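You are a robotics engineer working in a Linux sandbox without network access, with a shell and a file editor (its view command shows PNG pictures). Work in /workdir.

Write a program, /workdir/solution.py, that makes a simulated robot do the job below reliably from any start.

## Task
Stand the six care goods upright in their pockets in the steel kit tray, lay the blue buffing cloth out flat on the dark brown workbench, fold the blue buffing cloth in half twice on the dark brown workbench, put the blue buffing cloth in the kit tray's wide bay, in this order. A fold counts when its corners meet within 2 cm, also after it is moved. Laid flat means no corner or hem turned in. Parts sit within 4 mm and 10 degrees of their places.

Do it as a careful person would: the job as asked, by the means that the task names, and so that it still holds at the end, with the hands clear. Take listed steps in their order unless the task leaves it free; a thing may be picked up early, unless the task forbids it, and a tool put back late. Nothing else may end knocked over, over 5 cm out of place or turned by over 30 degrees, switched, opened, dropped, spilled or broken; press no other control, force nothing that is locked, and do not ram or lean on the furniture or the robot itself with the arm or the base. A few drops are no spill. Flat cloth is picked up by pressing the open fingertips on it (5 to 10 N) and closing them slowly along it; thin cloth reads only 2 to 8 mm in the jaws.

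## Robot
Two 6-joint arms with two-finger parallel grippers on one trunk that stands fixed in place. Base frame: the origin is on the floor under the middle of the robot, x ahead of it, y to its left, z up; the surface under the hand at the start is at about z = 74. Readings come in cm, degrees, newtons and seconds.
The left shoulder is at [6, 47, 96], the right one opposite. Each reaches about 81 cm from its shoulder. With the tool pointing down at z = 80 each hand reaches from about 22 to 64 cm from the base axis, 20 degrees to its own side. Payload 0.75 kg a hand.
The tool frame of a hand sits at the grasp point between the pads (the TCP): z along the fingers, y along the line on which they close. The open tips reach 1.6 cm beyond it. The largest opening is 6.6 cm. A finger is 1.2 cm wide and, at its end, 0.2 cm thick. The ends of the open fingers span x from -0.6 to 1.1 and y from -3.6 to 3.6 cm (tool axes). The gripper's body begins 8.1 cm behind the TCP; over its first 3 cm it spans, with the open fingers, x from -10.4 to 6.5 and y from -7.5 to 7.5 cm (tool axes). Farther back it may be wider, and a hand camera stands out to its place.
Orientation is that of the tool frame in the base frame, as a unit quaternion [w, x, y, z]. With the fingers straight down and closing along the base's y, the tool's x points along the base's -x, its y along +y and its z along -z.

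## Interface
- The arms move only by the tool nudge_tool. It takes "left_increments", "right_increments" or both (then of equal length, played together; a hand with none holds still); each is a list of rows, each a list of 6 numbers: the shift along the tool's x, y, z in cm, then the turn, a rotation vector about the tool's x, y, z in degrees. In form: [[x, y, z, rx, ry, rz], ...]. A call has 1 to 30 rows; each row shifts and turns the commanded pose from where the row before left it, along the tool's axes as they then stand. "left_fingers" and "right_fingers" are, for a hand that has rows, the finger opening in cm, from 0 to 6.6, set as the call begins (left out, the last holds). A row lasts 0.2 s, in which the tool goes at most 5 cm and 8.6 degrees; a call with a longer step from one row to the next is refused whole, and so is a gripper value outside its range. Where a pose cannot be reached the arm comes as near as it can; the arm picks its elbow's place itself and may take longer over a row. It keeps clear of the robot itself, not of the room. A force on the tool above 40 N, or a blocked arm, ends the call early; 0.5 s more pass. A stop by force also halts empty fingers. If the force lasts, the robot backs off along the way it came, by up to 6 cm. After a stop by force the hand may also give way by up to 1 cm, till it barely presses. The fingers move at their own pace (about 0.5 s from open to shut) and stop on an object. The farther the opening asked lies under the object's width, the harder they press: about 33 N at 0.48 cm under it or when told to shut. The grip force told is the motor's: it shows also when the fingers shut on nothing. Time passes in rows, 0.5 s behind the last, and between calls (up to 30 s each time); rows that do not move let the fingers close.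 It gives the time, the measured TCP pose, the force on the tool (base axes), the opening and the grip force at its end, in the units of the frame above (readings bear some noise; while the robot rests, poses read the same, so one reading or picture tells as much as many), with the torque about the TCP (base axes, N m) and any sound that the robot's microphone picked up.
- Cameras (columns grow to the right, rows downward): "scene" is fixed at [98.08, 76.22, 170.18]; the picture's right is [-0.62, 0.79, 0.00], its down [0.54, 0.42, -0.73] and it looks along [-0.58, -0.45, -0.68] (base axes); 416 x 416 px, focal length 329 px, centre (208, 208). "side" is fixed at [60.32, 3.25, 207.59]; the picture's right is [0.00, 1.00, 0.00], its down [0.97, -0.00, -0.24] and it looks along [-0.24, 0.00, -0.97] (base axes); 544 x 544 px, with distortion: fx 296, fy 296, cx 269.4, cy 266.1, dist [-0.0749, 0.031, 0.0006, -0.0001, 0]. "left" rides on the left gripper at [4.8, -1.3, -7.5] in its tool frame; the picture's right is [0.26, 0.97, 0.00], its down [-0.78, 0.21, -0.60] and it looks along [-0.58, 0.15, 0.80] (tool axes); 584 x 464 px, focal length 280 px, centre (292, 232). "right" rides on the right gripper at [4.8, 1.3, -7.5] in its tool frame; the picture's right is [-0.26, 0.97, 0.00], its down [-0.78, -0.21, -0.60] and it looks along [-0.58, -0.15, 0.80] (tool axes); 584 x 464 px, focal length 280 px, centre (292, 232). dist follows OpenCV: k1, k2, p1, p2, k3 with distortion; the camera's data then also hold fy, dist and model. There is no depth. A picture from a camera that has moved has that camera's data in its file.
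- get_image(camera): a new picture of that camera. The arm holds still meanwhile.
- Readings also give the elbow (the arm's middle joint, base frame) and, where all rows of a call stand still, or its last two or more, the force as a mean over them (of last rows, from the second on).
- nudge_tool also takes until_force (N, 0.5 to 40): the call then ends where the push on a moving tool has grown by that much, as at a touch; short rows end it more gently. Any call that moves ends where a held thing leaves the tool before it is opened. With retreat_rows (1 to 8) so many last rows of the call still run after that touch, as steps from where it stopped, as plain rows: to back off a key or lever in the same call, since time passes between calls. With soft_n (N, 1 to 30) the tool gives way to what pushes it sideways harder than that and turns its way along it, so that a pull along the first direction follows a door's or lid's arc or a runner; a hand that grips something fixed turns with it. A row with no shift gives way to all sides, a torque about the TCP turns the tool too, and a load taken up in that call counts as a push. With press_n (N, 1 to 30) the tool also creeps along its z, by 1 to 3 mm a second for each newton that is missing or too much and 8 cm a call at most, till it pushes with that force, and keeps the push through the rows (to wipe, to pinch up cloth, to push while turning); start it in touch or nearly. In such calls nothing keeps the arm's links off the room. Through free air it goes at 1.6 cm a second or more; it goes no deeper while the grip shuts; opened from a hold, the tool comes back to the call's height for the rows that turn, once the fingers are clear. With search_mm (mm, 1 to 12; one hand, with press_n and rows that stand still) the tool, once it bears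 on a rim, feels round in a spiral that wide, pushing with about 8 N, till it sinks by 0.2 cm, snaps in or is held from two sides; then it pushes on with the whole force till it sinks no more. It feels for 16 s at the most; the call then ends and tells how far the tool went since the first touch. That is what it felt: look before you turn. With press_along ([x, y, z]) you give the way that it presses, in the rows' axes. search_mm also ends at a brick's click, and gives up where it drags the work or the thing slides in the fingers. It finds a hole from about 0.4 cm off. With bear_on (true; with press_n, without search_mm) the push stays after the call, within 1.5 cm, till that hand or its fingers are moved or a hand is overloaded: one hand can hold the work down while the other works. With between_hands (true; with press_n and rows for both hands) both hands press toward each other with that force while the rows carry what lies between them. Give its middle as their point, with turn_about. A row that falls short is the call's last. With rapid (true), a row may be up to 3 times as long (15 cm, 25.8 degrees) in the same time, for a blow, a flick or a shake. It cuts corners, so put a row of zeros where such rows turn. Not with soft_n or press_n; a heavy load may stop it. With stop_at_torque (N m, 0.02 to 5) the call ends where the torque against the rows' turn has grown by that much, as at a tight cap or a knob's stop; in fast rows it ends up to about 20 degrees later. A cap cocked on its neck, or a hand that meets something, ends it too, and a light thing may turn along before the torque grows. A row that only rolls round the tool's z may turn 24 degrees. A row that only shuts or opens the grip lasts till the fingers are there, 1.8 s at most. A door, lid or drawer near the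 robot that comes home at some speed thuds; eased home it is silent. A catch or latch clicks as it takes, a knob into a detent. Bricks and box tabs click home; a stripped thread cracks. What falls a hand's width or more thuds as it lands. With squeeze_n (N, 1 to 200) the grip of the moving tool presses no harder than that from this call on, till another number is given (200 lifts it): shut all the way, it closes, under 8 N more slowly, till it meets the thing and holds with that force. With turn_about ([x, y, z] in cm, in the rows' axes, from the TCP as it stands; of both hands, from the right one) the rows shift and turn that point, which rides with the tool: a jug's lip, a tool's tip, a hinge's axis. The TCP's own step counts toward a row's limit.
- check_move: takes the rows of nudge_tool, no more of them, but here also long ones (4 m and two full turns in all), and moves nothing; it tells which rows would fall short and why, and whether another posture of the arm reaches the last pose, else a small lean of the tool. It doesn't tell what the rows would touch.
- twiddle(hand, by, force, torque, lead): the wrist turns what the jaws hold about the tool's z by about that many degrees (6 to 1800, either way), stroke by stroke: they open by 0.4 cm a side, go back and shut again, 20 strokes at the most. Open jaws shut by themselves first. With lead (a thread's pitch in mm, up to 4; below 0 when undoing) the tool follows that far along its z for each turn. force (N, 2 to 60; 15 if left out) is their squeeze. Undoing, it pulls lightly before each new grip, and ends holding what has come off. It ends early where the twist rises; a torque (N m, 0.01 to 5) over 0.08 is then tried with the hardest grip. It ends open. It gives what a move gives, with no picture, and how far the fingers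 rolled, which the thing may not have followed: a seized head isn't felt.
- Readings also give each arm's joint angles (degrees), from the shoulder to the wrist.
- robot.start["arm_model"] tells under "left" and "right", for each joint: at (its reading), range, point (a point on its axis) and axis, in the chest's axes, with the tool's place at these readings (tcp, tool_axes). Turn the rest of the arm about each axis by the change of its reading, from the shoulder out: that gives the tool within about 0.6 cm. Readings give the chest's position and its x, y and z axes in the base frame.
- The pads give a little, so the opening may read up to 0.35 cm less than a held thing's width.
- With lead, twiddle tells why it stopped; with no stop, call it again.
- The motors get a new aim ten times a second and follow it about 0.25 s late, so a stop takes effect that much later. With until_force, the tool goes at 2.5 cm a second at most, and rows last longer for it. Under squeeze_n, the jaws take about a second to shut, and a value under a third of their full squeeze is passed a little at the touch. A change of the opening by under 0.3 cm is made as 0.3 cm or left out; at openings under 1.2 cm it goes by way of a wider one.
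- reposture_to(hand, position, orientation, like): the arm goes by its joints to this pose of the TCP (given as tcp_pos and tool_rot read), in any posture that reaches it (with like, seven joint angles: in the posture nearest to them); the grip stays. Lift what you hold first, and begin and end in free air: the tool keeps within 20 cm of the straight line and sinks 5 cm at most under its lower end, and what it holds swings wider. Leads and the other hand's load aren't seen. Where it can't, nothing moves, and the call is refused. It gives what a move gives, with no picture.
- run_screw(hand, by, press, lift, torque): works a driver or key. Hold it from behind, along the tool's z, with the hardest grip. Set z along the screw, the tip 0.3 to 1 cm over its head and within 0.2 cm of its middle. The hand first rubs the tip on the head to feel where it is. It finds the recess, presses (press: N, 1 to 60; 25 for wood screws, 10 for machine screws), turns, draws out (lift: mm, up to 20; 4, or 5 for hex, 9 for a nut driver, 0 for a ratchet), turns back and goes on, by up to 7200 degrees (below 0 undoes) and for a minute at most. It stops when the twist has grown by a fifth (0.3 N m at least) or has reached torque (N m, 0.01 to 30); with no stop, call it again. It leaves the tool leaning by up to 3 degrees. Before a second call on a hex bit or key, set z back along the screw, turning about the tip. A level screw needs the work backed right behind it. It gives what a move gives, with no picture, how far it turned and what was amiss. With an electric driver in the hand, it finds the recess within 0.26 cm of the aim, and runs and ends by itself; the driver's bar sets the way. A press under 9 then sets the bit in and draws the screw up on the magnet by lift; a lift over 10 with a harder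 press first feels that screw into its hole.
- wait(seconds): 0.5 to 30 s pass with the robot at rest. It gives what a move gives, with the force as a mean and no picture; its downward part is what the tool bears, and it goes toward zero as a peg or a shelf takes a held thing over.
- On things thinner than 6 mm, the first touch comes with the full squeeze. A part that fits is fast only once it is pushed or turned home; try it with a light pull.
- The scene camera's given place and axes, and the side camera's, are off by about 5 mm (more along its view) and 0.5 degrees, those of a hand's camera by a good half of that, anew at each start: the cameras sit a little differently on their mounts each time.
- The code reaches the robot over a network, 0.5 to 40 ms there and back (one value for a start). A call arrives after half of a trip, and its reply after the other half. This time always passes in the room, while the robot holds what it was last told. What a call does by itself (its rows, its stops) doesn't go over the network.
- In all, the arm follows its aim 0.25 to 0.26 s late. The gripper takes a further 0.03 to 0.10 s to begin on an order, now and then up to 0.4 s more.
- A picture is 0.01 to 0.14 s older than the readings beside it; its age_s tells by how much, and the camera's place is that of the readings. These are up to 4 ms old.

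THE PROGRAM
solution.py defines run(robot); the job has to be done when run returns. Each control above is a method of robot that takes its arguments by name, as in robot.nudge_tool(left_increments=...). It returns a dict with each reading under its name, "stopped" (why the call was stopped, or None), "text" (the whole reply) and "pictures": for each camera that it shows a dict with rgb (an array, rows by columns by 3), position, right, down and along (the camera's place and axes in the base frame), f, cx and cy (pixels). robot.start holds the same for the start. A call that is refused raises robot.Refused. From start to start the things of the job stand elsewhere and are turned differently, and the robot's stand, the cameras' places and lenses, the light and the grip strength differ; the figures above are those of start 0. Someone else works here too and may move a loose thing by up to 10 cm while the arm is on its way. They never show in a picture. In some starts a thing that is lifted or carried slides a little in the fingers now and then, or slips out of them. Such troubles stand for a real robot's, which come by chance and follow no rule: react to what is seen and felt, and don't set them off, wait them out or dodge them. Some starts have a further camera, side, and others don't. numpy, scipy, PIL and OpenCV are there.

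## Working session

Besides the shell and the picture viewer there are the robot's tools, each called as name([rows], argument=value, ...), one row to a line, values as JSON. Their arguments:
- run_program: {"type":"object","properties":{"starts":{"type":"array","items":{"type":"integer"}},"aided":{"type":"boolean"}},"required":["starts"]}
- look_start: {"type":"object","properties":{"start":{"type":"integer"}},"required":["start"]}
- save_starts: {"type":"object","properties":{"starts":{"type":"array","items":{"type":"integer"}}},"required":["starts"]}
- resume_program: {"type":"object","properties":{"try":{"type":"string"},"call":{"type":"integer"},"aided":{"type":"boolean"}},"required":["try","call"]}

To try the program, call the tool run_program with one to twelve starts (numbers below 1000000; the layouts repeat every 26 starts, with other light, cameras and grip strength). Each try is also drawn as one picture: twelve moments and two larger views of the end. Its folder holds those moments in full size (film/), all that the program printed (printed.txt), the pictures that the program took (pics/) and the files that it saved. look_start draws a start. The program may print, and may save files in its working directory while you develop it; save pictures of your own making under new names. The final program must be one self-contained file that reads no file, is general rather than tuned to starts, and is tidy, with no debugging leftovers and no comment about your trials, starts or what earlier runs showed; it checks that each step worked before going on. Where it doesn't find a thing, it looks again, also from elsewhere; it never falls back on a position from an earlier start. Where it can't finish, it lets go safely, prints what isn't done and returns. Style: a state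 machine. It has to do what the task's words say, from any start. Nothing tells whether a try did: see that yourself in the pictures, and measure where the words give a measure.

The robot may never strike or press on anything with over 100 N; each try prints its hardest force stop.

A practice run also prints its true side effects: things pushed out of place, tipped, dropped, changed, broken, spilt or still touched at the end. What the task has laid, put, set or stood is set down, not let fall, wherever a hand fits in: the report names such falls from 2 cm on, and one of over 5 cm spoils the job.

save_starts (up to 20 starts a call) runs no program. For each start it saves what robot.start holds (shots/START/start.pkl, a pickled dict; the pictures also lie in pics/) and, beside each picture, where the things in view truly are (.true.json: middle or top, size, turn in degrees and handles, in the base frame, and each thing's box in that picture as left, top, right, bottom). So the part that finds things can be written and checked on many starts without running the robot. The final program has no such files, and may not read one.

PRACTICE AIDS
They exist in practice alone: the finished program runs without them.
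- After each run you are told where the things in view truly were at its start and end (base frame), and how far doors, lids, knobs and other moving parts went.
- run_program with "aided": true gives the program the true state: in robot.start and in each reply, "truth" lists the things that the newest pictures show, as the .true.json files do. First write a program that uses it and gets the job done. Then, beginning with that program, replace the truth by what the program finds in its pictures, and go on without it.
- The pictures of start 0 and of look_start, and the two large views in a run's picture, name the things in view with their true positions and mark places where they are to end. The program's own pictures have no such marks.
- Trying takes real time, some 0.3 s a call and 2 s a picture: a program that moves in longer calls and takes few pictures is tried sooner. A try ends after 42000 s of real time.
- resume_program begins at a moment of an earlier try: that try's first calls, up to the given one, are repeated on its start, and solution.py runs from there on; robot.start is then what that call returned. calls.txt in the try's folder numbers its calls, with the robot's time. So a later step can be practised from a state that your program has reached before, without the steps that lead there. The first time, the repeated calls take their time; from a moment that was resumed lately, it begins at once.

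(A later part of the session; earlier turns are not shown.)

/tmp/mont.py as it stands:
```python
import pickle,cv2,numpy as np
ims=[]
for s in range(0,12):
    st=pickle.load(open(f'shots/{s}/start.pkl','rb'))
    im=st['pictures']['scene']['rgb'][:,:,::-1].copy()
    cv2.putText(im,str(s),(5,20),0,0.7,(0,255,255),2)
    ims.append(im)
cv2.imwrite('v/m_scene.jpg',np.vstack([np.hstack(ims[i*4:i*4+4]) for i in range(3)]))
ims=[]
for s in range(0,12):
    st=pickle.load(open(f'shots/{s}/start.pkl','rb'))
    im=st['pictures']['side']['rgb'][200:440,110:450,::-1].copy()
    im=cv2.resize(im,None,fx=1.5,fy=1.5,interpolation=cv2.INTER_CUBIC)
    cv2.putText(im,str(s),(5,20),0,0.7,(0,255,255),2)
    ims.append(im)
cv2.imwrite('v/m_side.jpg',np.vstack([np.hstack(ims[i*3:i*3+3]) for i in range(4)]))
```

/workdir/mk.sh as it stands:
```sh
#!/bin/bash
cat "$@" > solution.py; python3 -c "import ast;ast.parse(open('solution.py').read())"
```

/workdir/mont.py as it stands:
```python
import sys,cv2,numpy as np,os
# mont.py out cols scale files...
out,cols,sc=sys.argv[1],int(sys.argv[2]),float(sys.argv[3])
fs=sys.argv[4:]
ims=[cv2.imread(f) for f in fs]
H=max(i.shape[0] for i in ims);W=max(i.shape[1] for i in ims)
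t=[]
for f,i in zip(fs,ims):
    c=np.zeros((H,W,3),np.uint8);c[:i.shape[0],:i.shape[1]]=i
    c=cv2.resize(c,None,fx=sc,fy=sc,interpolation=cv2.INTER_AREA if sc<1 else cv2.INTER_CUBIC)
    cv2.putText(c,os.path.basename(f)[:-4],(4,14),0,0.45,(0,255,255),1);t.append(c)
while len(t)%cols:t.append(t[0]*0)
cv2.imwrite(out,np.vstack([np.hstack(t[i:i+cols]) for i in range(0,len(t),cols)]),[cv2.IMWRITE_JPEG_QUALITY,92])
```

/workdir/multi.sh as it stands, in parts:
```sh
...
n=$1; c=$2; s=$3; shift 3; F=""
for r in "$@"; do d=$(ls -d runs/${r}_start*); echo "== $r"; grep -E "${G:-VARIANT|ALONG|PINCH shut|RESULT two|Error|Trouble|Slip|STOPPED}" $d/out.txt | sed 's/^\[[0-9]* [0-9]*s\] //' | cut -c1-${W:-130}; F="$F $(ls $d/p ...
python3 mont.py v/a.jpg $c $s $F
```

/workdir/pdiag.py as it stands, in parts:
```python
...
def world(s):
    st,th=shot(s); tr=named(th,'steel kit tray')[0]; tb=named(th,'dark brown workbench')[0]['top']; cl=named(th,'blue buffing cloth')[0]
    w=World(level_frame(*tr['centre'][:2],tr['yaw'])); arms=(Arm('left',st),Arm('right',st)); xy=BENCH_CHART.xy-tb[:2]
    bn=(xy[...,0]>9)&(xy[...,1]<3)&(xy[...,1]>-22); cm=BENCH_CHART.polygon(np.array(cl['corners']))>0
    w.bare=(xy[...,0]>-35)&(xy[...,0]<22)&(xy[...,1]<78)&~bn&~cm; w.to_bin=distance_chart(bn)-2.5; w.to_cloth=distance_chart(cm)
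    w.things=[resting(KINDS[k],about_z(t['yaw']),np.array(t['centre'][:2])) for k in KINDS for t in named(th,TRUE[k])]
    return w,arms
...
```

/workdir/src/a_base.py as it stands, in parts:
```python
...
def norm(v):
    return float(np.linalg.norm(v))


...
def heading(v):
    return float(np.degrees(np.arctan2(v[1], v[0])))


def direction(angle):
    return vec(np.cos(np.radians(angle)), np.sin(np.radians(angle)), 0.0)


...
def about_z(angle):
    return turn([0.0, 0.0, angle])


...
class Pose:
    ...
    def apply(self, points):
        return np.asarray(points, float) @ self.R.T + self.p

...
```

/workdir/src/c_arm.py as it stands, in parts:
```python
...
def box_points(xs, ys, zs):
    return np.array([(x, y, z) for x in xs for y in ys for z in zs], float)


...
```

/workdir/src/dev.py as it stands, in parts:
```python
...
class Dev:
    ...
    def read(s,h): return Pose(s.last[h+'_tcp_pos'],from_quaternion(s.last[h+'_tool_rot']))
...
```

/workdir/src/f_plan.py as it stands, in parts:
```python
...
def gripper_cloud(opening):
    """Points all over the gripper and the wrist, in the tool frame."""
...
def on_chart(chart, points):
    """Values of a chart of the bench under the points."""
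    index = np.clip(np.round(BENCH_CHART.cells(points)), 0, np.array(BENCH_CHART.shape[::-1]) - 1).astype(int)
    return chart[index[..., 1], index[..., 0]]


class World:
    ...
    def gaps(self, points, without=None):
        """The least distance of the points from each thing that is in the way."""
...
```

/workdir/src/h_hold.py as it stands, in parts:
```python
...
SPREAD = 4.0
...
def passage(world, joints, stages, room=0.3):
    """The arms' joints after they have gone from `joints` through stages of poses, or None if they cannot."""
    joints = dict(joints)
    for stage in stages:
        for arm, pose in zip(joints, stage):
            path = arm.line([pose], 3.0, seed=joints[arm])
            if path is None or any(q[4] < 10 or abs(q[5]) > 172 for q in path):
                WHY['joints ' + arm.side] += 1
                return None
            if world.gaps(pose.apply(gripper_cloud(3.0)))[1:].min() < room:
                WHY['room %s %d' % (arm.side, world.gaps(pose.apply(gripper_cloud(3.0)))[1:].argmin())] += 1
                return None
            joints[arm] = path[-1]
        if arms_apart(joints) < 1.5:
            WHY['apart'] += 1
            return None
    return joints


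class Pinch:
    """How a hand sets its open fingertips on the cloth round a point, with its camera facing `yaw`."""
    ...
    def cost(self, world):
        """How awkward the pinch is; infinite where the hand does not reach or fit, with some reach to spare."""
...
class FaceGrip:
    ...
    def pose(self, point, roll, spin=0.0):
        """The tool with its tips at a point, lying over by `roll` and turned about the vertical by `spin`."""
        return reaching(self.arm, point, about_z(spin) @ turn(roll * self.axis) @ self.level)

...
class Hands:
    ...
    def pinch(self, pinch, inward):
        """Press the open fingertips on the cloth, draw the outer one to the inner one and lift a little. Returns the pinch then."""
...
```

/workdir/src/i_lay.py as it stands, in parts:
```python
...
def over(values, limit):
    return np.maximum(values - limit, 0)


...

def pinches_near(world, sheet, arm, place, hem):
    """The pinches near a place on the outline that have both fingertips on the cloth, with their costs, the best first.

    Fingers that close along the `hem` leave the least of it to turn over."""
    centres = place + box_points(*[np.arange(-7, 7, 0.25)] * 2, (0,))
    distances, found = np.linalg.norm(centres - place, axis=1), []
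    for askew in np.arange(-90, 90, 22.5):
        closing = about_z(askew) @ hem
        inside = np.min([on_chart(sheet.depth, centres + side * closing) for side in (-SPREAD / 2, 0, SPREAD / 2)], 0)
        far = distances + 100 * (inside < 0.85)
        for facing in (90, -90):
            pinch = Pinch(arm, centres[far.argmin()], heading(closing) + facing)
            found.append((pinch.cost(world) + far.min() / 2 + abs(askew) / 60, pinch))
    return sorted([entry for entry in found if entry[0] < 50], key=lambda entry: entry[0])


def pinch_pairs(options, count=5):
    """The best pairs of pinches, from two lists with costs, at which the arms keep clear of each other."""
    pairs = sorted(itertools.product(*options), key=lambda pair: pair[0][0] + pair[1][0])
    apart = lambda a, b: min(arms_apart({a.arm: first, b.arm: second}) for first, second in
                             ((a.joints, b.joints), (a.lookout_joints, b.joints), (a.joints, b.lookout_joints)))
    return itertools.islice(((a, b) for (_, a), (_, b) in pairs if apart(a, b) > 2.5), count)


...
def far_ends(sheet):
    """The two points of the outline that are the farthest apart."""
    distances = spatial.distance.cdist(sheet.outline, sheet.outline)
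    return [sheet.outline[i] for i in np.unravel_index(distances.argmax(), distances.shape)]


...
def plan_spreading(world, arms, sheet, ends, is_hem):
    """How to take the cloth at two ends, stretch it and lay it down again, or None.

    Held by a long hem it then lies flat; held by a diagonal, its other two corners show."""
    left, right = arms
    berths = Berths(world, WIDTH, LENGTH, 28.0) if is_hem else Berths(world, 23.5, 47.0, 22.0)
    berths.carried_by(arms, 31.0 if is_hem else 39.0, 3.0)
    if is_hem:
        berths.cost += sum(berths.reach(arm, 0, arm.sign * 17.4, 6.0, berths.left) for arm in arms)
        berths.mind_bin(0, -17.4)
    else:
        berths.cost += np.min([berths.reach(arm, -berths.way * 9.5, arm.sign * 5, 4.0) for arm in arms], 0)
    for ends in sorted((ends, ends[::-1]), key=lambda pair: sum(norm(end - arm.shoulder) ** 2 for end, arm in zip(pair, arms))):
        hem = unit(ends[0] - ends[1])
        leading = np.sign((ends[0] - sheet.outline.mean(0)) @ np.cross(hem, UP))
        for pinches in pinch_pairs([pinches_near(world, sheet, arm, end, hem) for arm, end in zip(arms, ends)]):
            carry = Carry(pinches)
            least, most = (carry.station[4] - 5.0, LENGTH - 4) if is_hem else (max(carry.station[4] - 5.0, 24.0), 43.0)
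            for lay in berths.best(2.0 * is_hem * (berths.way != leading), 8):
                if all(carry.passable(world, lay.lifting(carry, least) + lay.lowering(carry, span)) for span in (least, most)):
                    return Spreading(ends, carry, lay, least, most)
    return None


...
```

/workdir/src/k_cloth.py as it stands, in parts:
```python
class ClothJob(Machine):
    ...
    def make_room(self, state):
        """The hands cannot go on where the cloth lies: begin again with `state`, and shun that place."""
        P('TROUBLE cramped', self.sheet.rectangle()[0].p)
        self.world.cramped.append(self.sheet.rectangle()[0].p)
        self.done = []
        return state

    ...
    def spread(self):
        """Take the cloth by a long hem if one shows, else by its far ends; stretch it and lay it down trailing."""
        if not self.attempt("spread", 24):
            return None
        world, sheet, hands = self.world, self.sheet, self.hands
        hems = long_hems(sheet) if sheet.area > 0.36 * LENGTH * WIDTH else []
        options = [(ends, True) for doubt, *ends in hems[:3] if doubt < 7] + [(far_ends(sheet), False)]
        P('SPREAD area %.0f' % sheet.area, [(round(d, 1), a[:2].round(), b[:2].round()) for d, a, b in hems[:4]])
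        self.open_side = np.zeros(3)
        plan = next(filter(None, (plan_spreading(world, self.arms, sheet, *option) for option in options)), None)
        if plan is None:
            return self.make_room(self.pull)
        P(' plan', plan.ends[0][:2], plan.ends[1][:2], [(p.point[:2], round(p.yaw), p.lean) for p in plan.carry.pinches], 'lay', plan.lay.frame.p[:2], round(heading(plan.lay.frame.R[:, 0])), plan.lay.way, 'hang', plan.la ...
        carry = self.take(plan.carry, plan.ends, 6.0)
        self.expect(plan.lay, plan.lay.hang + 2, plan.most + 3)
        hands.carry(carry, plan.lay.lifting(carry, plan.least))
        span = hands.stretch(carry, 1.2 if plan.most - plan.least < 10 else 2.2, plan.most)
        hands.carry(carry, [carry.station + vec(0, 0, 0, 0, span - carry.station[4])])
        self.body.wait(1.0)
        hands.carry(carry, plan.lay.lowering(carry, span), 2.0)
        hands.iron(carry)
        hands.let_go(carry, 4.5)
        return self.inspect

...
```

```bash
cd /workdir; timeout 500 python3 -u sim.py 9 20 2>&1 | cut -c1-200 | tail -30
```

```text
== layout 9 tray [37.7 30.6] -90 table [ 60.  -20.5]
 plan [30.4  4.2] [56.4 -5. ] [(array([33.4 ,  2.95]), 251, 0.0), (array([53.4, -4. ]), 71, 26.0)] lay [ 40. -10.] 0 -1 hang 22.0 cost 2.1
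 plan [28.8 13.8] [ 28.8 -34. ] [(array([29.3 , 10.55]), 0, 0.0), (array([ 29.3, -30.5]), 0, 0.0)] lay [ 40. -10.] 0 -1 hang 22.0 cost 2.1
  why {'room right 3': 70, 'joints left': 10}
 plan [28.8 13.8] [ 28.8 -34. ] [(array([29.3 , 10.55]), 0, 0.0), (array([ 29.3, -30.5]), 0, 0.0)] lay [ 40. -10.] 0 -1 hang 22.0 cost 2.1
  why {'room right 3': 70, 'joints left': 10}
 plan [28.8 13.8] [ 28.8 -34. ] [(array([29.3 , 10.55]), 0, 0.0), (array([ 29.3, -30.5]), 0, 0.0)] lay [ 40. -10.] 0 -1 hang 22.0 cost 2.1
  why {'room right 3': 70, 'joints left': 10}
END [] {'spread': 5} calls 132 sim 241 cpu 34
== layout 20 tray [38.  33.4] -90 table [ 60.  -30.5]
 plan [26.8 -8.4] [ 54.  -16.6] [(array([29.8, -8.4]), -84, 9.0), (array([ 50.75, -15.85]), 73, 0.0)] lay [38.5 -5.5] 0 -1 hang 22.0 cost 4.0
 plan [26.92 18.2 ] [ 50.   -12.18] [(array([29.67, 14.2 ]), 262, 0.0), (array([ 47.75, -10.43]), 37, 0.0)] lay [44.5 -4. ] 6 -1 hang 28.0 cost 3.0
FOLD1 [(array([42.71, 13.36]), -84, 0.0), (array([ 46.4 , -21.35]), 96, 0.0)] lay [ 35.5 -25. ] 6 -1 cost 4.4
  why {'joints right': 4}
FOLD2 [ 44.85 -43.6 ] [40.83 -4.92] -90 -10 0.0
  why {'joints right': 4}
STOW [40.83 -4.93] 90 0 13.0 way 1 [14.89 19.66]
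END ['flat', 'first fold', 'second fold', 'bay'] {'spread': 2, 'first fold': 1, 'second fold': 1, 'stow': 1} calls 141 sim 269 cpu 8
```

```bash
cd /workdir; python3 - <<'E'
def sub(f,a,b,n=1):
    s=open(f).read(); assert a in s,(f,a); open(f,'w').write(s.replace(a,b) if n==0 else s.replace(a,b,n))
I='src/i_lay.py'
sub(I,"def pinches_near(world, sheet, arm, place, hem):","def pinches_near(world, sheet, arm, place, hem, spin=0.0):")
sub(I,"Fingers that close along the `hem` leave the least of it to turn over.","Fingers that close along the `hem` leave the least of it to turn over. Turned by `spin`, the hand should face ahead.")
sub(I,"found.append((pinch.cost(world) + far.min() / 2 + abs(askew) / 60, pinch))","found.append((pinch.cost(world) + far.min() / 2 + abs(askew) / 60 + over(-direction(pinch.yaw + spin)[0], 0), pinch))")
sub(I,"pinches_near(world, sheet, arm, end, hem) for","pinches_near(world, sheet, arm, end, hem, 90 - heading(hem)) for")
sub('src/k_cloth.py',"""        options = [(ends, True) for doubt, *ends in hems[:3] if doubt < 7] + [(far_ends(sheet), False)]
""","""        hems = [entry for entry in hems[:3] if entry[0] < 7]
""")
sub('src/k_cloth.py',"""        plan = next(filter(None, (plan_spreading(world, self.arms, sheet, *option) for option in options)), None)
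""","""        plan = next(filter(None, (plan_spreading(world, self.arms, sheet, ends, True) for _, *ends in hems)), None)
        if hems and plan is None:
            self.make_room(None)
        plan = plan or plan_spreading(world, self.arms, sheet, far_ends(sheet), False)
""")
E
timeout 500 python3 -u sim.py 9 3 2>&1 | cut -c1-200 | tail -30; ./mk.sh src/[a-k]_*.py src/dev3.py
```

```text
== layout 9 tray [37.7 30.6] -90 table [ 60.  -20.5]
 plan [30.4  4.2] [56.4 -5. ] [(array([33.4 ,  2.95]), 71, 0.0), (array([53.4, -4. ]), 71, 26.0)] lay [ 40. -10.] 0 -1 hang 22.0 cost 2.1
TROUBLE cramped [ 40.  -10.1  74. ]
 plan [28.8 13.8] [ 28.8 -34. ] [(array([29.3 , 10.55]), 0, 0.0), (array([ 29.3, -30.5]), 0, 0.0)] lay [ 40.  -17.5] 0 -1 hang 22.0 cost 2.3
  why {'room right 3': 70, 'joints left': 10}
TROUBLE cramped [ 40.  -17.4  74. ]
 plan [28.8  6.4] [ 28.8 -41.2] [(array([29.3 ,  3.15]), 0, 0.0), (array([ 29.3 , -37.95]), 0, 0.0)] lay [ 40. -22.] 0 -1 hang 22.0 cost 3.0
  why {'room right 3': 35, 'joints left': 5}
TROUBLE cramped [ 40. -22.  74.]
 plan [28.8  1.8] [ 28.8 -45.8] [(array([29.3 , -1.45]), 0, 0.0), (array([ 29.3 , -42.55]), 0, 0.0)] lay [ 40. -13.] 0 -1 hang 22.0 cost 3.9
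  why {'room right 3': 28, 'joints left': 5, 'joints right': 7}
END [] {'spread': 5} calls 133 sim 241 cpu 24
== layout 3 tray [41.6 50.3] 177 table [ 60.  -10.5]
 plan [33.8 20. ] [52.8  1.8] [(array([36.05, 17.75]), 46, 0.0), (array([49.8,  3.3]), 69, 33.0)] lay [38.5 -5.5] 0 -1 hang 22.0 cost 1.6
 plan [26.92 18.2 ] [ 50.   -12.18] [(array([28.17, 15.2 ]), 15, 0.0), (array([ 47.  , -11.68]), 82, 0.0)] lay [40.  15.5] 0 1 hang 28.0 cost 18.5
  why {'room right 3': 5}
FOLD1 [(array([40., 33.]), -90, 0.0), (array([40. , -1.8]), 90, 3.0)] lay [ 34. -28.] 0 -1 cost 8.1
  why {'joints right': 25, 'room right 4': 11, 'room left 2': 1}
FOLD2 [ 41.4 -47.4] [41.4 -8.6] -90 0 0.0
STOW [41.4 -8.6] 90 0 24.0 way 1 [14.8 19.4]
END ['flat', 'first fold', 'second fold', 'bay'] {'spread': 2, 'first fold': 1, 'second fold': 1, 'stow': 1} calls 141 sim 268 cpu 11
```

```bash
cd /workdir; sed -n 50,90p sim.py; sed "s/WHY\['room %s %d' % (arm.side, world.gaps(pose.apply(gripper_cloud(3.0)))\[1:\].argmin())\] += 1/WHY['room %s %s %s' % (arm.side, pose.p.round(-1), round(heading(-pose.R[:,0]),-1))] += 1/" -i src/h_hold.py;  timeout 500 python3 -u sim.py 9 2>&1 | cut -c1-400 | head -5
```

```text
_att=ClothJob.attempt
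ClothJob.attempt=lambda s,w,l:_att(s,w,min(l,4))
Sheet.alignment=lambda s,a,b:0.8
Hands.stretch=lambda s,c,step,most:most-3
_fa=ClothJob.fold_again
def fold_again(s):
    r=_fa(s)
    if s.done[-1:]==['second fold']: S.cloth=rect(S.lay.frame@Pose((0,LENGTH/4,0),np.eye(3)),WIDTH/2,LENGTH/2); paint()
    return r
ClothJob.fold_again=fold_again
TABLES={(55,-35.5):(4,6,7,10,11,13,14,16,17,22,25),(60,-30.5):(0,1,2,20),(60,-20.5):(9,),(60,-10.5):(3,8,12,15,18,19,21,23),(65,-10.5):(5,),(50,-40.5):(24,)}
for n in [int(a) for a in args if a!='-v']:
    th=truth(n); t=th['steel kit tray']; S.tray=level_frame(*t['centre'][:2],t['yaw']); S.table=next(vec(*k,BENCH) for k,v in TABLES.items() if n in v)
    S.cloth=np.array(th['blue buffing cloth']['corners']); m=S.cloth.mean(0); S.cloth=m+(S.cloth-m)*1.1; paint()
    with open('/workdir/runs/014_start1/ck_277.pkl','rb') as fh: pickle.load(fh); job=Loader(fh).load()
    w=job.world; w.cramped=[]; w.move_tray(S.tray); pts=BENCH_CHART.points(BENCH); col=sample(S.im,TEX.cells(pts))
    w.bare=col[...,0]==59; w.to_bin=distance_chart((col[...,0]==170)&(col[...,1]==100))-2.5; w.to_cloth=distance_chart(col[...,2]==130)
    print('== layout',n,'tray',S.tray.p[:2],round(t['yaw']),'table',S.table[:2]); SPY[0].n=SPY[0].clock=0; t0=time.time()
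    c=ClothJob(job)
    try: c.run(c.chart_bench); print('END',c.done,dict(c.attempts),'calls',SPY[0].n,'sim %.0f'%SPY[0].clock,'cpu %.0f'%(time.time()-t0))
    except Exception: print(traceback.format_exc()[-900:])
== layout 9 tray [37.7 30.6] -90 table [ 60.  -20.5]
 plan [30.4  4.2] [56.4 -5. ] [(array([33.4 ,  2.95]), 71, 0.0), (array([53.4, -4. ]), 71, 26.0)] lay [ 40. -10.] 0 -1 hang 22.0 cost 2.1
TROUBLE cramped [ 40.  -10.1  74. ]
 plan [28.8 13.8] [ 28.8 -34. ] [(array([29.3 , 10.55]), 0, 0.0), (array([ 29.3, -30.5]), 0, 0.0)] lay [ 40.  -17.5] 0 -1 hang 22.0 cost 2.3
  why {'room right [ 50. -20.  80.] 0.0': 2, 'room right [ 60. -20.  80.] -0.0': 5, 'room right [ 60. -20.  80.] 0.0': 1, 'room right [ 60. -30.  80.] 0.0': 3, 'joints left': 10, 'room right [ 50. -20.  80.] 20.0': 8, 'room right 
```

```bash
cd /workdir; python3 - <<'E'
def sub(f,a,b,n=1):
    s=open(f).read(); assert a in s,(f,a); open(f,'w').write(s.replace(a,b) if n==0 else s.replace(a,b,n))
I='src/i_lay.py'
sub('src/h_hold.py',"WHY['room %s %s %s' % (arm.side, pose.p.round(-1), round(heading(-pose.R[:,0]),-1))] += 1","WHY['room %s %s' % (arm.side, 'walls foam plate bin rags t t t t t t t'.split()[world.gaps(pose.apply(gripper_cloud(3.0)))[1:].argmin()])] += 1")
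a=open(I).read(); i=a.index("def pinches_near"); j=a.index("def pinch_pairs")
a=a[:i]+'''def pinches_near(world, sheet, arm, place, hem):
    """The best few pinches near a place on the outline that have both fingertips on the cloth, with their costs.

    Fingers that close along the `hem` leave the least of it to turn over."""
    centres = place + box_points(*[np.arange(-7, 7, 0.25)] * 2, (0,))
    distances, found = np.linalg.norm(centres - place, axis=1), {90: [], -90: []}
    for askew in np.arange(-90, 90, 22.5):
        closing = about_z(askew) @ hem
        inside = np.min([on_chart(sheet.depth, centres + side * closing) for side in (-SPREAD / 2, 0, SPREAD / 2)], 0)
        far = distances + 100 * (inside < 0.85)
        for facing in found:
            pinch = Pinch(arm, centres[far.argmin()], heading(closing) + facing)
            found[facing].append((pinch.cost(world) + far.min() / 2 + abs(askew) / 60, pinch))
    cost = lambda entry: entry[0]
    return sorted([entry for own in found.values() for entry in sorted(own, key=cost)[:2] if cost(entry) < 50], key=cost)


'''+a[j:]
a=a.replace("end, hem, 90 - heading(hem))","end, hem)").replace("def pinch_pairs(options, count=5)","def pinch_pairs(options, count=8)")
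open(I,'w').write(a)
sub('sim.py',"Sheet.alignment=","World.chart_rim=lambda s,v:setattr(s,'to_bin',s.to_bin+1.5)\nSheet.alignment=")
E
timeout 500 python3 -u sim.py 9 3 24 2>&1 | cut -c1-200 | tail -30; ./mk.sh src/[a-k]_*.py src/dev3.py
```

```text
== layout 9 tray [37.7 30.6] -90 table [ 60.  -20.5]
 plan [30.4  4.2] [56.4 -5. ] [(array([33.4 ,  2.95]), 251, 0.0), (array([53.4, -4. ]), 71, 26.0)] lay [ 41.5 -10. ] 0 -1 hang 22.0 cost 0.3
 plan [30.22 13.78] [ 53.   -16.78] [(array([31.72, 11.03]), 37, 0.0), (array([ 50.75, -15.03]), 37, 0.0)] lay [41.5 -5.5] 0 -1 hang 28.0 cost 3.8
FOLD1 [(array([41.5, 12. ]), -90, 0.0), (array([ 41.5, -22.8]), 90, 0.0)] lay [ 35.5 -22. ] 0 -1 cost 6.1
  why {'joints right': 22, 'room right rags': 6}
FOLD2 [ 42.8 -41.4] [42.8 -2.6] -90 -10 0.0
  why {'joints right': 3, 'room right rags': 1}
STOW [42.8 -2.6] 90 0 9.0 way -1 [14.6 19.4]
END ['flat', 'first fold', 'second fold', 'bay'] {'spread': 2, 'first fold': 1, 'second fold': 1, 'stow': 1} calls 139 sim 262 cpu 9
== layout 3 tray [41.6 50.3] 177 table [ 60.  -10.5]
 plan [33.8 20. ] [52.8  1.8] [(array([36.05, 17.75]), 226, 0.0), (array([50.3 ,  4.05]), 46, 34.0)] lay [40.   6.5] 0 -1 hang 22.0 cost 0.1
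ARMS MEET 1.0
ARMS MEET 1.0
 plan [28.52 30.2 ] [51.6  -0.18] [(array([30.52, 27.45]), 37, 0.0), (array([49.35,  1.57]), 37, 26.0)] lay [43. 14.] -6 1 hang 28.0 cost 3.5
FOLD1 [(array([44.8 , 31.36]), -96, 0.0), (array([41.2 , -3.35]), 84, 1.0)] lay [ 34. -28.] 0 -1 cost 8.1
  why {'joints right': 25, 'room right rags': 11, 'room left plate': 1}
FOLD2 [ 41.4 -47.4] [41.4 -8.6] -90 0 0.0
STOW [41.4 -8.6] 90 0 24.0 way 1 [14.8 19.4]
END ['flat', 'first fold', 'second fold', 'bay'] {'spread': 2, 'first fold': 1, 'second fold': 1, 'stow': 1} calls 146 sim 280 cpu 9
== layout 24 tray [32.7 21.2] 94 table [ 50.  -40.5]
 plan [ 29.4 -11.6] [ 53.  -27.4] [(array([ 32.65, -11.6 ]), -79, 21.0), (array([ 50. , -25.9]), 56, 0.0)] lay [ 38.5 -20.5] -6 -1 hang 22.0 cost 2.5
 plan [29.77  4.17] [ 49.2  -28.37] [(array([31.02,  1.17]), 31, 0.0), (array([ 47.2 , -26.37]), 31, 0.0)] lay [ 41.5 -14.5] 12 -1 hang 28.0 cost 4.0
FOLD1 [(array([37.91,  2.61]), -78, 0.0), (array([ 45.11, -31.58]), 102, 0.0)] lay [ 37.  -29.5] 0 1 cost 6.4
  why {'room left plate': 1}
FOLD2 [ 29.6 -48.8] [ 29.6 -10. ] -90 0 0.0
STOW [ 29.6 -10. ] 90 0 25.0 way 1 [14.8 19.4]
END ['flat', 'first fold', 'second fold', 'bay'] {'spread': 2, 'first fold': 1, 'second fold': 1, 'stow': 1} calls 137 sim 255 cpu 8
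```

run_program(starts=[3,8,9,20], aided=true)

```text
start 3: the program ran to its end; ended at 562 s after 305 calls; force stops 0; side effects: none; picture: runs/122_start3/film.png
truly, at the start (base frame, cm): steel kit tray middle [41.6, 50.3, 75.4], turned 177.0 degrees; polish bottle middle [72.2, 30.2, 78.4], turned -132.0 degrees; wax jar middle [66.9, 23.3, 76.0], turned -173.0 degrees; buffing bar middle [62.7, 61.3, 77.1], turned 64.0 degrees; buffing bar middle [54.7, 25.8, 77.1], turned 13.0 degrees; scouring block middle [67.2, 43.8, 76.3], turned -131.0 degrees; hand brush middle [61.5, 32.6, 76.5], turned -6.0 degrees; blue buffing cloth middle [41.3, 8.2, 76.2], its own corners [[43.1, 2.5, 74.2], [51.8, 2.3, 74.1], [44.2, 1.3, 76.5], [34.8, 19.5, 75.3]], 21% lying open; dark brown workbench top [60.0, -10.5, 74.0], turned -90.0 degrees; kit tray's wide bay top [38.1, 50.5, 74.4], turned 177.0 degrees; washer middle [70.8, -14.7, 76.0], turned -90.0 degrees; sleeve nut middle [72.8, -12.5, 76.3], turned 36.0 degrees
truly, at the end (base frame, cm): steel kit tray middle [41.6, 50.3, 75.4], turned 177.0 degrees; polish bottle middle [72.2, 30.2, 78.4], turned -132.0 degrees; wax jar middle [66.9, 23.3, 76.0], turned -173.0 degrees; buffing bar middle [62.7, 61.3, 77.1], turned 64.0 degrees; buffing bar middle [54.7, 25.8, 77.1], turned 13.0 degrees; scouring block middle [67.2, 43.8, 76.3], turned -131.0 degrees; hand brush middle [61.5, 32.6, 76.5], turned -6.0 degrees; blue buffing cloth middle [33.3, 2.9, 74.7], its own corners [[26.3, -14.2, 74.9], [46.2, -16.5, 74.3], [44.0, 22.2, 74.6], [26.8, 16.8, 74.8]], 73% lying open; dark brown workbench top [60.0, -10.5, 74.0], turned -90.0 degrees; kit tray's wide bay top [38.1, 50.5,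 74.4], turned 177.0 degrees

start 8: the program ran to its end; ended at 516 s after 287 calls; force stops 0; side effects: none; picture: runs/122_start8/film.png
truly, at the start (base frame, cm): steel kit tray middle [37.6, 47.5, 75.4], turned -89.0 degrees; polish bottle middle [54.3, 23.2, 78.4], turned 166.0 degrees; wax jar middle [55.6, 37.6, 76.0], turned 89.0 degrees; buffing bar middle [53.6, 65.0, 77.1], turned 12.0 degrees; buffing bar middle [55.9, 50.7, 77.1], turned -41.0 degrees; scouring block middle [70.3, 45.2, 76.3], turned 179.0 degrees; hand brush middle [70.1, 21.1, 76.5], turned -117.0 degrees; blue buffing cloth middle [37.8, 14.9, 76.3], its own corners [[40.1, 8.5, 74.2], [49.2, 8.1, 74.1], [39.8, 8.2, 77.2], [29.9, 25.4, 74.1]], 20% lying open; dark brown workbench top [60.0, -10.5, 74.0], turned -90.0 degrees; kit tray's wide bay top [37.7, 44.0, 74.4], turned -89.0 degrees
truly, at the end (base frame, cm): steel kit tray middle [37.6, 47.5, 75.4], turned -89.0 degrees; polish bottle middle [54.3, 23.2, 78.4], turned 166.0 degrees; wax jar middle [55.6, 37.6, 76.0], turned 89.0 degrees; buffing bar middle [53.6, 65.0, 77.1], turned 12.0 degrees; buffing bar middle [55.9, 50.7, 77.1], turned -41.0 degrees; scouring block middle [70.3, 45.2, 76.3], turned 179.0 degrees; hand brush middle [70.1, 21.1, 76.5], turned -117.0 degrees; blue buffing cloth middle [33.1, 0.8, 74.5], its own corners [[25.5, -19.6, 75.5], [46.9, -15.6, 74.1], [42.2, 17.0, 74.1], [28.4, 14.3, 74.4]], 62% lying open; dark brown workbench top [60.0, -10.5, 74.0], turned -90.0 degrees; kit tray's wide bay top [37.7, 44.0, 74.4], turned -89.0 degrees

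start 9: the program ran to its end; ended at 572 s after 300 calls; force stops 0; side effects: none; picture: runs/122_start9/film.png
truly, at the start (base frame, cm): steel kit tray middle [37.7, 30.6, 75.4], turned -90.0 degrees; polish bottle middle [58.1, 51.8, 78.4], turned -51.0 degrees; wax jar middle [66.2, 19.2, 76.0], turned 170.0 degrees; buffing bar middle [59.6, 37.8, 77.1], turned -96.0 degrees; buffing bar middle [75.8, 47.4, 77.1], turned 123.0 degrees; scouring block middle [58.9, 43.6, 76.3], turned 135.0 degrees; hand brush middle [54.4, 17.9, 76.5], turned -58.0 degrees; blue buffing cloth middle [44.3, -0.5, 76.3], its own corners [[46.8, -5.8, 74.1], [55.5, -4.8, 74.1], [48.4, -5.9, 78.7], [31.8, 4.2, 74.1]], 21% lying open; dark brown workbench top [60.0, -20.5, 74.0], turned -90.0 degrees; kit tray's wide bay top [37.7, 27.1, 74.4], turned -90.0 degrees; sleeve nut middle [88.9, 34.0, 93.5], turned -90.0 degrees; washer middle [89.9, 34.0, 93.0], turned -90.0 degrees
truly, at the end (base frame, cm): steel kit tray middle [37.7, 30.6, 75.4], turned -90.0 degrees; polish bottle middle [58.1, 51.8, 78.4], turned -51.0 degrees; wax jar middle [66.2, 19.2, 76.0], turned 170.0 degrees; buffing bar middle [59.6, 37.8, 77.1], turned -96.0 degrees; buffing bar middle [75.8, 47.4, 77.1], turned 123.0 degrees; scouring block middle [58.9, 43.6, 76.3], turned 135.0 degrees; hand brush middle [54.4, 17.9, 76.5], turned -58.0 degrees; blue buffing cloth middle [39.8, -9.7, 74.2], its own corners [[50.8, -31.2, 74.1], [30.8, -27.4, 75.4], [32.9, 10.8, 74.5], [54.0, 6.4, 74.1]], 87% lying open; dark brown workbench top [60.0, -20.5, 74.0], turned -90.0 degrees; kit tray's wide bay top [37.7, 27.1, 74.4], turned -90.0 degrees

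start 20: the program ran to its end; ended at 504 s after 268 calls; force stops 0; side effects: none; picture: runs/122_start20/film.png
truly, at the start (base frame, cm): steel kit tray middle [38.0, 33.4, 75.4], turned -90.0 degrees; polish bottle middle [55.5, 28.5, 78.4], turned 39.0 degrees; wax jar middle [64.7, 12.3, 76.0], turned 86.0 degrees; buffing bar middle [73.6, 42.4, 77.1], turned 46.0 degrees; buffing bar middle [73.8, 32.1, 77.1], turned 169.0 degrees; scouring block middle [74.5, 19.5, 76.3], turned 27.0 degrees; hand brush middle [58.5, 37.3, 76.5], turned -103.0 degrees; blue buffing cloth middle [40.9, -12.1, 76.5], its own corners [[43.7, -18.1, 74.1], [53.2, -16.0, 74.1], [44.9, -17.9, 78.3], [28.1, -6.3, 74.2]], 19% lying open; dark brown workbench top [60.0, -30.5, 74.0], turned -90.0 degrees; kit tray's wide bay top [37.9, 29.9, 74.4], turned -90.0 degrees
truly, at the end (base frame, cm): steel kit tray middle [38.0, 33.4, 75.4], turned -90.0 degrees; polish bottle middle [55.5, 28.5, 78.4], turned 39.0 degrees; wax jar middle [64.7, 12.3, 76.0], turned 86.0 degrees; buffing bar middle [73.6, 42.4, 77.1], turned 46.0 degrees; buffing bar middle [73.8, 32.1, 77.1], turned 169.0 degrees; scouring block middle [74.5, 19.5, 76.3], turned 27.0 degrees; hand brush middle [58.5, 37.3, 76.5], turned -103.0 degrees; blue buffing cloth middle [42.2, -2.5, 74.2], its own corners [[32.0, 16.6, 74.1], [58.8, 15.2, 74.5], [54.7, -17.7, 74.5], [28.7, -18.8, 74.1]], 91% lying open; dark brown workbench top [60.0, -30.5, 74.0], turned -90.0 degrees; kit tray's wide bay top [37.9, 29.9, 74.4], turned -90.0 degrees
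```

```bash
cd /workdir; for s in 3 8 9 20; do echo "== $s"; grep "TRUE\|TROUBLE\|STOPPED\|plan\|PULL\|shape\|iron\|pinched\|Error\|real" runs/122_start$s/out.txt | sed 's/array//g; s/\[\[.*\]\] gaps.*//' | cut -c1-170 | awk '/pinched|iron/{printf "%s ", $NF; next} {print}' | head -30; done; python3 mont.py v/a.jpg 7 0.85 runs/122_start3/sheet_*.jpg runs/122_start8/sheet_*.jpg runs/122_start9/sheet_*.jpg runs/122_start20/sheet_*.jpg; for s in 3 8 9 20; do ls runs/122_start$s/sheet* | wc -l; done
```

```text
== 3
[65 158s] TRUE decide open 0.21 top 79.8 
[65 158s]   shape [13.96 24.61] [12.15  5.33]
[65 158s]  plan [30.4 16.2] [51.4  3. ] [(([32.4, 14.2]), 58, 0.0), (([48.9 ,  4.75]), 58, 29.0)] lay [40. -7.] 0 -1 hang 22.0 cost 0.2
[67 163s] TROUBLE spread the cloth does not lie as it was seen
[73 169s] TRUE decide open 0.21 top 79.8 
[73 169s]   shape [15.29 24.17] [12.17  4.2 ]
[73 169s]  plan [30.6 17. ] [51.2  3.2] [(([32.85, 15.25]), 236, 0.0), (([48.7,  4.7]), 56, 29.0)] lay [40. -7.] 0 -1 hang 22.0 cost 0.2
0.17 0.25 1 [119 243s] TRUE decide open 0.72 top 76.7 
[119 243s]   shape [30.62 38.92] [6.67 7.24]
[119 243s]  plan [33.6 18.2] [ 51.4  -15.92] [(([34.35, 15.45]), 28, 0.0), (([ 49.65, -14.17]), 5, 0.0)] lay [41.5 -1. ] 0 -1 hang 28.0 cost 3.7
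0.27 0.31 1 [155 306s] TRUE decide open 0.83 top 75.7 
[155 306s]   shape [25.6  40.05] [2.33 1.29]
[155 306s]  plan [49.6  20.75] [ 50.01 -18.19] [(([48.85, 18.25]), 1, 0.0), (([ 49.26, -15.69]), 1, 0.0)] lay [41.5 -1. ] 0 -1 hang 28.0 cost 3.7
0.2 0.27 2 [194 374s] TRUE decide open 0.84 top 75.8 
[194 374s]   shape [25.  40.6] [2.73 1.29]
[194 374s]  plan [48.72 17.28] [ 48.65 -22.15] [(([48.22, 14.53]), 0, 0.0), (([ 47.9 , -19.65]), 0, 0.0)] lay [41.5 -1. ] 0 -1 hang 28.0 cost 3.7
0.26 0.27 2 [229 436s] TRUE decide open 0.86 top 76.5 
[229 436s]   shape [26.98 39.75] [2.17 1.92]
[229 436s]  plan [52.74 15.86] [ 48.85 -22.15] [(([51.49, 13.36]), -6, 0.0), (([ 48.35, -19.65]), -6, 0.0)] lay [41.5 -1. ] 0 -1 hang 28.0 cost 3.7
0.19 0.27 2 [266 493s] TRUE decide open 0.82 top 75.7 
[266 493s]   shape [26.  41.2] [2.55 2.74]
[266 493s]  plan [49.58 13.6 ] [ 48.8  -21.91] [(([47.83, 11.85]), -1, 0.0), (([ 47.55, -19.66]), -1, 0.0)] lay [41.5 -1. ] 0 -1 hang 28.0 cost 3.7
0.28 0.25 2 [304 557s] TRUE decide open 0.73 top 78.4 
[304 557s]   shape [25.68 38.77] [4.36 1.34]
[305 562s] real 1051.6060118675232
== 8
[65 149s] TRUE decide open 0.2 top 80.9 
[65 149s]   shape [14.4  27.49] [10.66  5.85]
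[65 149s]  plan [27.4 25.4] [48.8  7.8] [(([28.9, 22.9]), 28, 0.0), (([46.55,  9.8 ]), 51, 37.0)] lay [40. -7.] 0 -1 hang 22.0 cost 0.1
0.0 0.19 0.25 2 [114 224s] TRUE decide open 0.42 top 77.5 
[114 224s]   shape [19.56 43.92] [10.29  8.57]
[114 224s]  plan [29.57 19.97] [ 43.   -12.66] [(([30.82, 16.97]), 22, 0.0), (([ 41.5 , -10.41]), 22, 0.0)] lay [41.5 -1. ] -6 -1 hang 28.0 cost 3.4
0.22 [129 245s] STOPPED nudge_tool stopped in row 3 (left hand): the held thing left the tool; the commanded pose is now the measured one
[130 246s] TROUBLE spread stopped in row 3 (left hand): the held thing left the tool; the commanded pose is now the measured one
[140 259s] TRUE decide open 0.4 top 77.6 
[140 259s]   shape [18.16 42.34] [10.23  9.97]
[140 259s]  plan [31.6 17. ] [ 27.4 -25.2] [(([31.1 , 14.25]), -6, 0.0), (([ 27.9 , -22.45]), -6, 0.0)] lay [40. -7.] 0 -1 hang 22.0 cost 0.1
0.28 0.8 2 [177 322s] TRUE decide open 0.45 top 77.0 
[177 322s]   shape [20.48 45.21] [9.68 7.4 ]
[177 322s]  plan [30.33 14.07] [ 45.16 -15.84] [(([30.08, 12.07]), 26, 0.0), (([ 43.16, -13.84]), 26, 0.0)] lay [41.5 -1. ] -6 -1 hang 28.0 cost 3.4
0.28 0.28 2 [213 385s] TRUE decide open 0.7 top 76.3 
[213 385s]   shape [25.85 36.29] [4.46 2.1 ]
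[213 385s]  plan [50.5 11.1] [ 48.46 -18.94] [(([49. ,  9.1]), -4, 1.0), (([ 46.71, -17.44]), -4, 0.0)] lay [41.5 -1. ] -6 -1 hang 28.0 cost 3.4
0.43 0.28 2 [251 452s] TRUE decide open 0.67 top 76.5 
[251 452s]   shape [24.82 36.15] [5.07 1.91]
[251 452s]  plan [43.24 17.2 ] [ 46.77 -18.43] [(([43.24, 14.2 ]), -17, 0.0), (([ 45.52, -16.18]), 6, 0.0)] lay [41.5 -1. ] -6 -1 hang 28.0 cost 3.4
0.36 0.24 2 [286 510s] TRUE decide open 0.62 top 77.9 
[286 510s]   shape [24.56 36.55] [6.5  1.58]
[287 516s] real 1072.966126203537
== 9
[58 132s] TRUE decide open 0.21 top 80.1 
[58 132s]   shape [14.88 24.67] [11.73  5.58]
[58 132s]  plan [30.6  2.8] [55.4 -4.8] [(([33.35,  2.05]), 253, 0.0), (([52.65, -3.8 ]), 73, 23.0)] lay [ 41.5 -14.5] 0 -1 hang 22.0 cost 0.4
0.28 0.1 2 [98 199s] TRUE decide open 0.31 top 79.3 
[98 199s]   shape [18.66 30.34] [8.64 6.97]
[98 199s] TROUBLE cramped [ 42.93 -32.34  74.  ]
[98 199s] PULL [([ 30.48, -41.2 ,  74.  ])] right [47.5 -7. ] 1
0.48 [116 236s] TRUE decide open 0.36 top 79.3 
[116 236s]   shape [16.92 37.9 ] [8.39 6.93]
[116 236s]  plan [29.01  5.4 ] [ 52.8 -21.6] [(([31.01,  3.15]), 41, 0.0), (([ 52.8, -18.6]), 64, 0.0)] lay [43.  -8.5] 0 -1 hang 28.0 cost 2.4
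0.26 0.2 2 [155 305s] TRUE decide open 0.92 top 76.0 
[155 305s]   shape [29.54 40.38] [1.8  0.93]
[155 305s]  plan [51.72 13.6 ] [ 55.33 -24.67] [(([51.22, 10.85]), 5, 3.0), (([ 52.83, -23.92]), 118, 0.0)] lay [43.  -8.5] 0 -1 hang 28.0 cost 4.4
0.26 0.2 1 [190 371s] TRUE decide open 0.9 top 76.8 
[190 371s]   shape [27. 40.] [1.67 0.55]
[190 371s]  plan [52.92 11.08] [ 52.51 -28.  ] [(([52.17,  8.58]), -1, 10.0), (([ 51.76, -25.5 ]), -1, 0.0)] lay [43.  -8.5] 0 -1 hang 28.0 cost 4.4
0.28 0.24 2 [227 436s] TRUE decide open 0.86 top 75.6 
[227 436s]   shape [26.66 39.97] [2.37 1.1 ]
[227 436s]  plan [54.09  8.91] [ 50.44 -29.56] [(([52.84,  6.41]), -5, 17.0), (([ 49.94, -26.81]), -5, 0.0)] lay [43.  -8.5] 0 -1 hang 28.0 cost 4.4
0.24 0.2 2 [262 501s] TRUE decide open 0.82 top 76.1 
[262 501s]   shape [26.12 40.58] [3.62 2.27]
[262 501s]  plan [26.98 11.98] [ 26.93 -28.13] [(([27.73,  9.23]), 0, 0.0), (([ 27.68, -25.63]), 0, 0.0)] lay [43.  -8.5] 0 -1 hang 28.0 cost 2.4
0.32 0.24 2 [299 566s] TRUE decide open 0.87 top 75.4 
[299 566s]   shape [26.7 40.1] [2.41 1.72]
[300 572s] real 1137.0538265705109
== 20
[63 146s] TRUE decide open 0.19 top 80.4 
[63 146s]   shape [12.92 26.43] [11.85  3.77]
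[63 146s]  plan [28.  -7.8] [ 53.  -16.6] [(([31.  , -8.05]), 251, 13.0), (([ 50.25, -15.35]), 71, 0.0)] lay [ 40.  -17.5] 0 -1 hang 22.0 cost 0.4
0.38 0.19 1 [103 213s] TRUE decide open 0.53 top 77.1 
[103 213s]   shape [21.42 43.25] [5.74 5.34]
[103 213s] TROUBLE cramped [ 36.9  -21.11  74.  ]
[103 213s]  plan [29.4  1.2] [ 27. -42.] [(([29.15, -1.55]), -3, 0.0), (([ 27.25, -39.25]), -3, 0.0)] lay [ 40. -16.] 0 -1 hang 22.0 cost 0.7
0.19 0.32 2 [139 269s] TRUE decide open 0.51 top 77.5 
[139 269s]   shape [21.32 44.88] [ 6.23 10.18]
[139 269s] TROUBLE cramped [ 33.87 -19.85  74.  ]
[139 269s] TROUBLE cramped [ 33.87 -19.85  74.  ]
[139 269s] PULL [([28.6,  3.6, 74. ])] left [40. -7.] -1
0.26 [160 324s] TRUE decide open 0.33 top 78.1 
[160 324s]   shape [16.11 35.48] [10.19  3.97]
[160 324s]  plan [53.2  6.4] [ 25.2 -15.4] [(([50.7 ,  4.65]), -52, 13.0), (([ 28.7, -13.9]), -7, 0.0)] lay [40.  -8.5] 0 -1 hang 22.0 cost 0.7
0.29 0.22 2 [198 384s] TRUE decide open 0.72 top 77.6 
[198 384s]   shape [26.4  37.79] [4.34 1.99]
[198 384s]  plan [25.    9.94] [ 25.8 -27.2] [(([26.  ,  7.69]), 1, 0.0), (([ 26.55, -24.2 ]), 1, 0.0)] lay [ 41.5 -13. ] 0 -1 hang 28.0 cost 2.2
0.38 0.19 2 [233 442s] TRUE decide open 0.72 top 77.2 
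[233 442s]   shape [25.93 37.63] [4.59 1.39]
[233 442s]  plan [51.15  1.85] [ 49.56 -30.  ] [(([49.4, -0.4]), -25, 22.0), (([ 48.56, -27.5 ]), -3, 0.0)] lay [41.5 -4. ] -6 1 hang 28.0 cost 3.0
0.22 0.26 2 [267 498s] TRUE decide open 0.91 top 76.9 
[267 498s]   shape [29.59 37.81] [1.63 2.1 ]
[268 504s] real 1097.2543313503265
8
7
8
7
```

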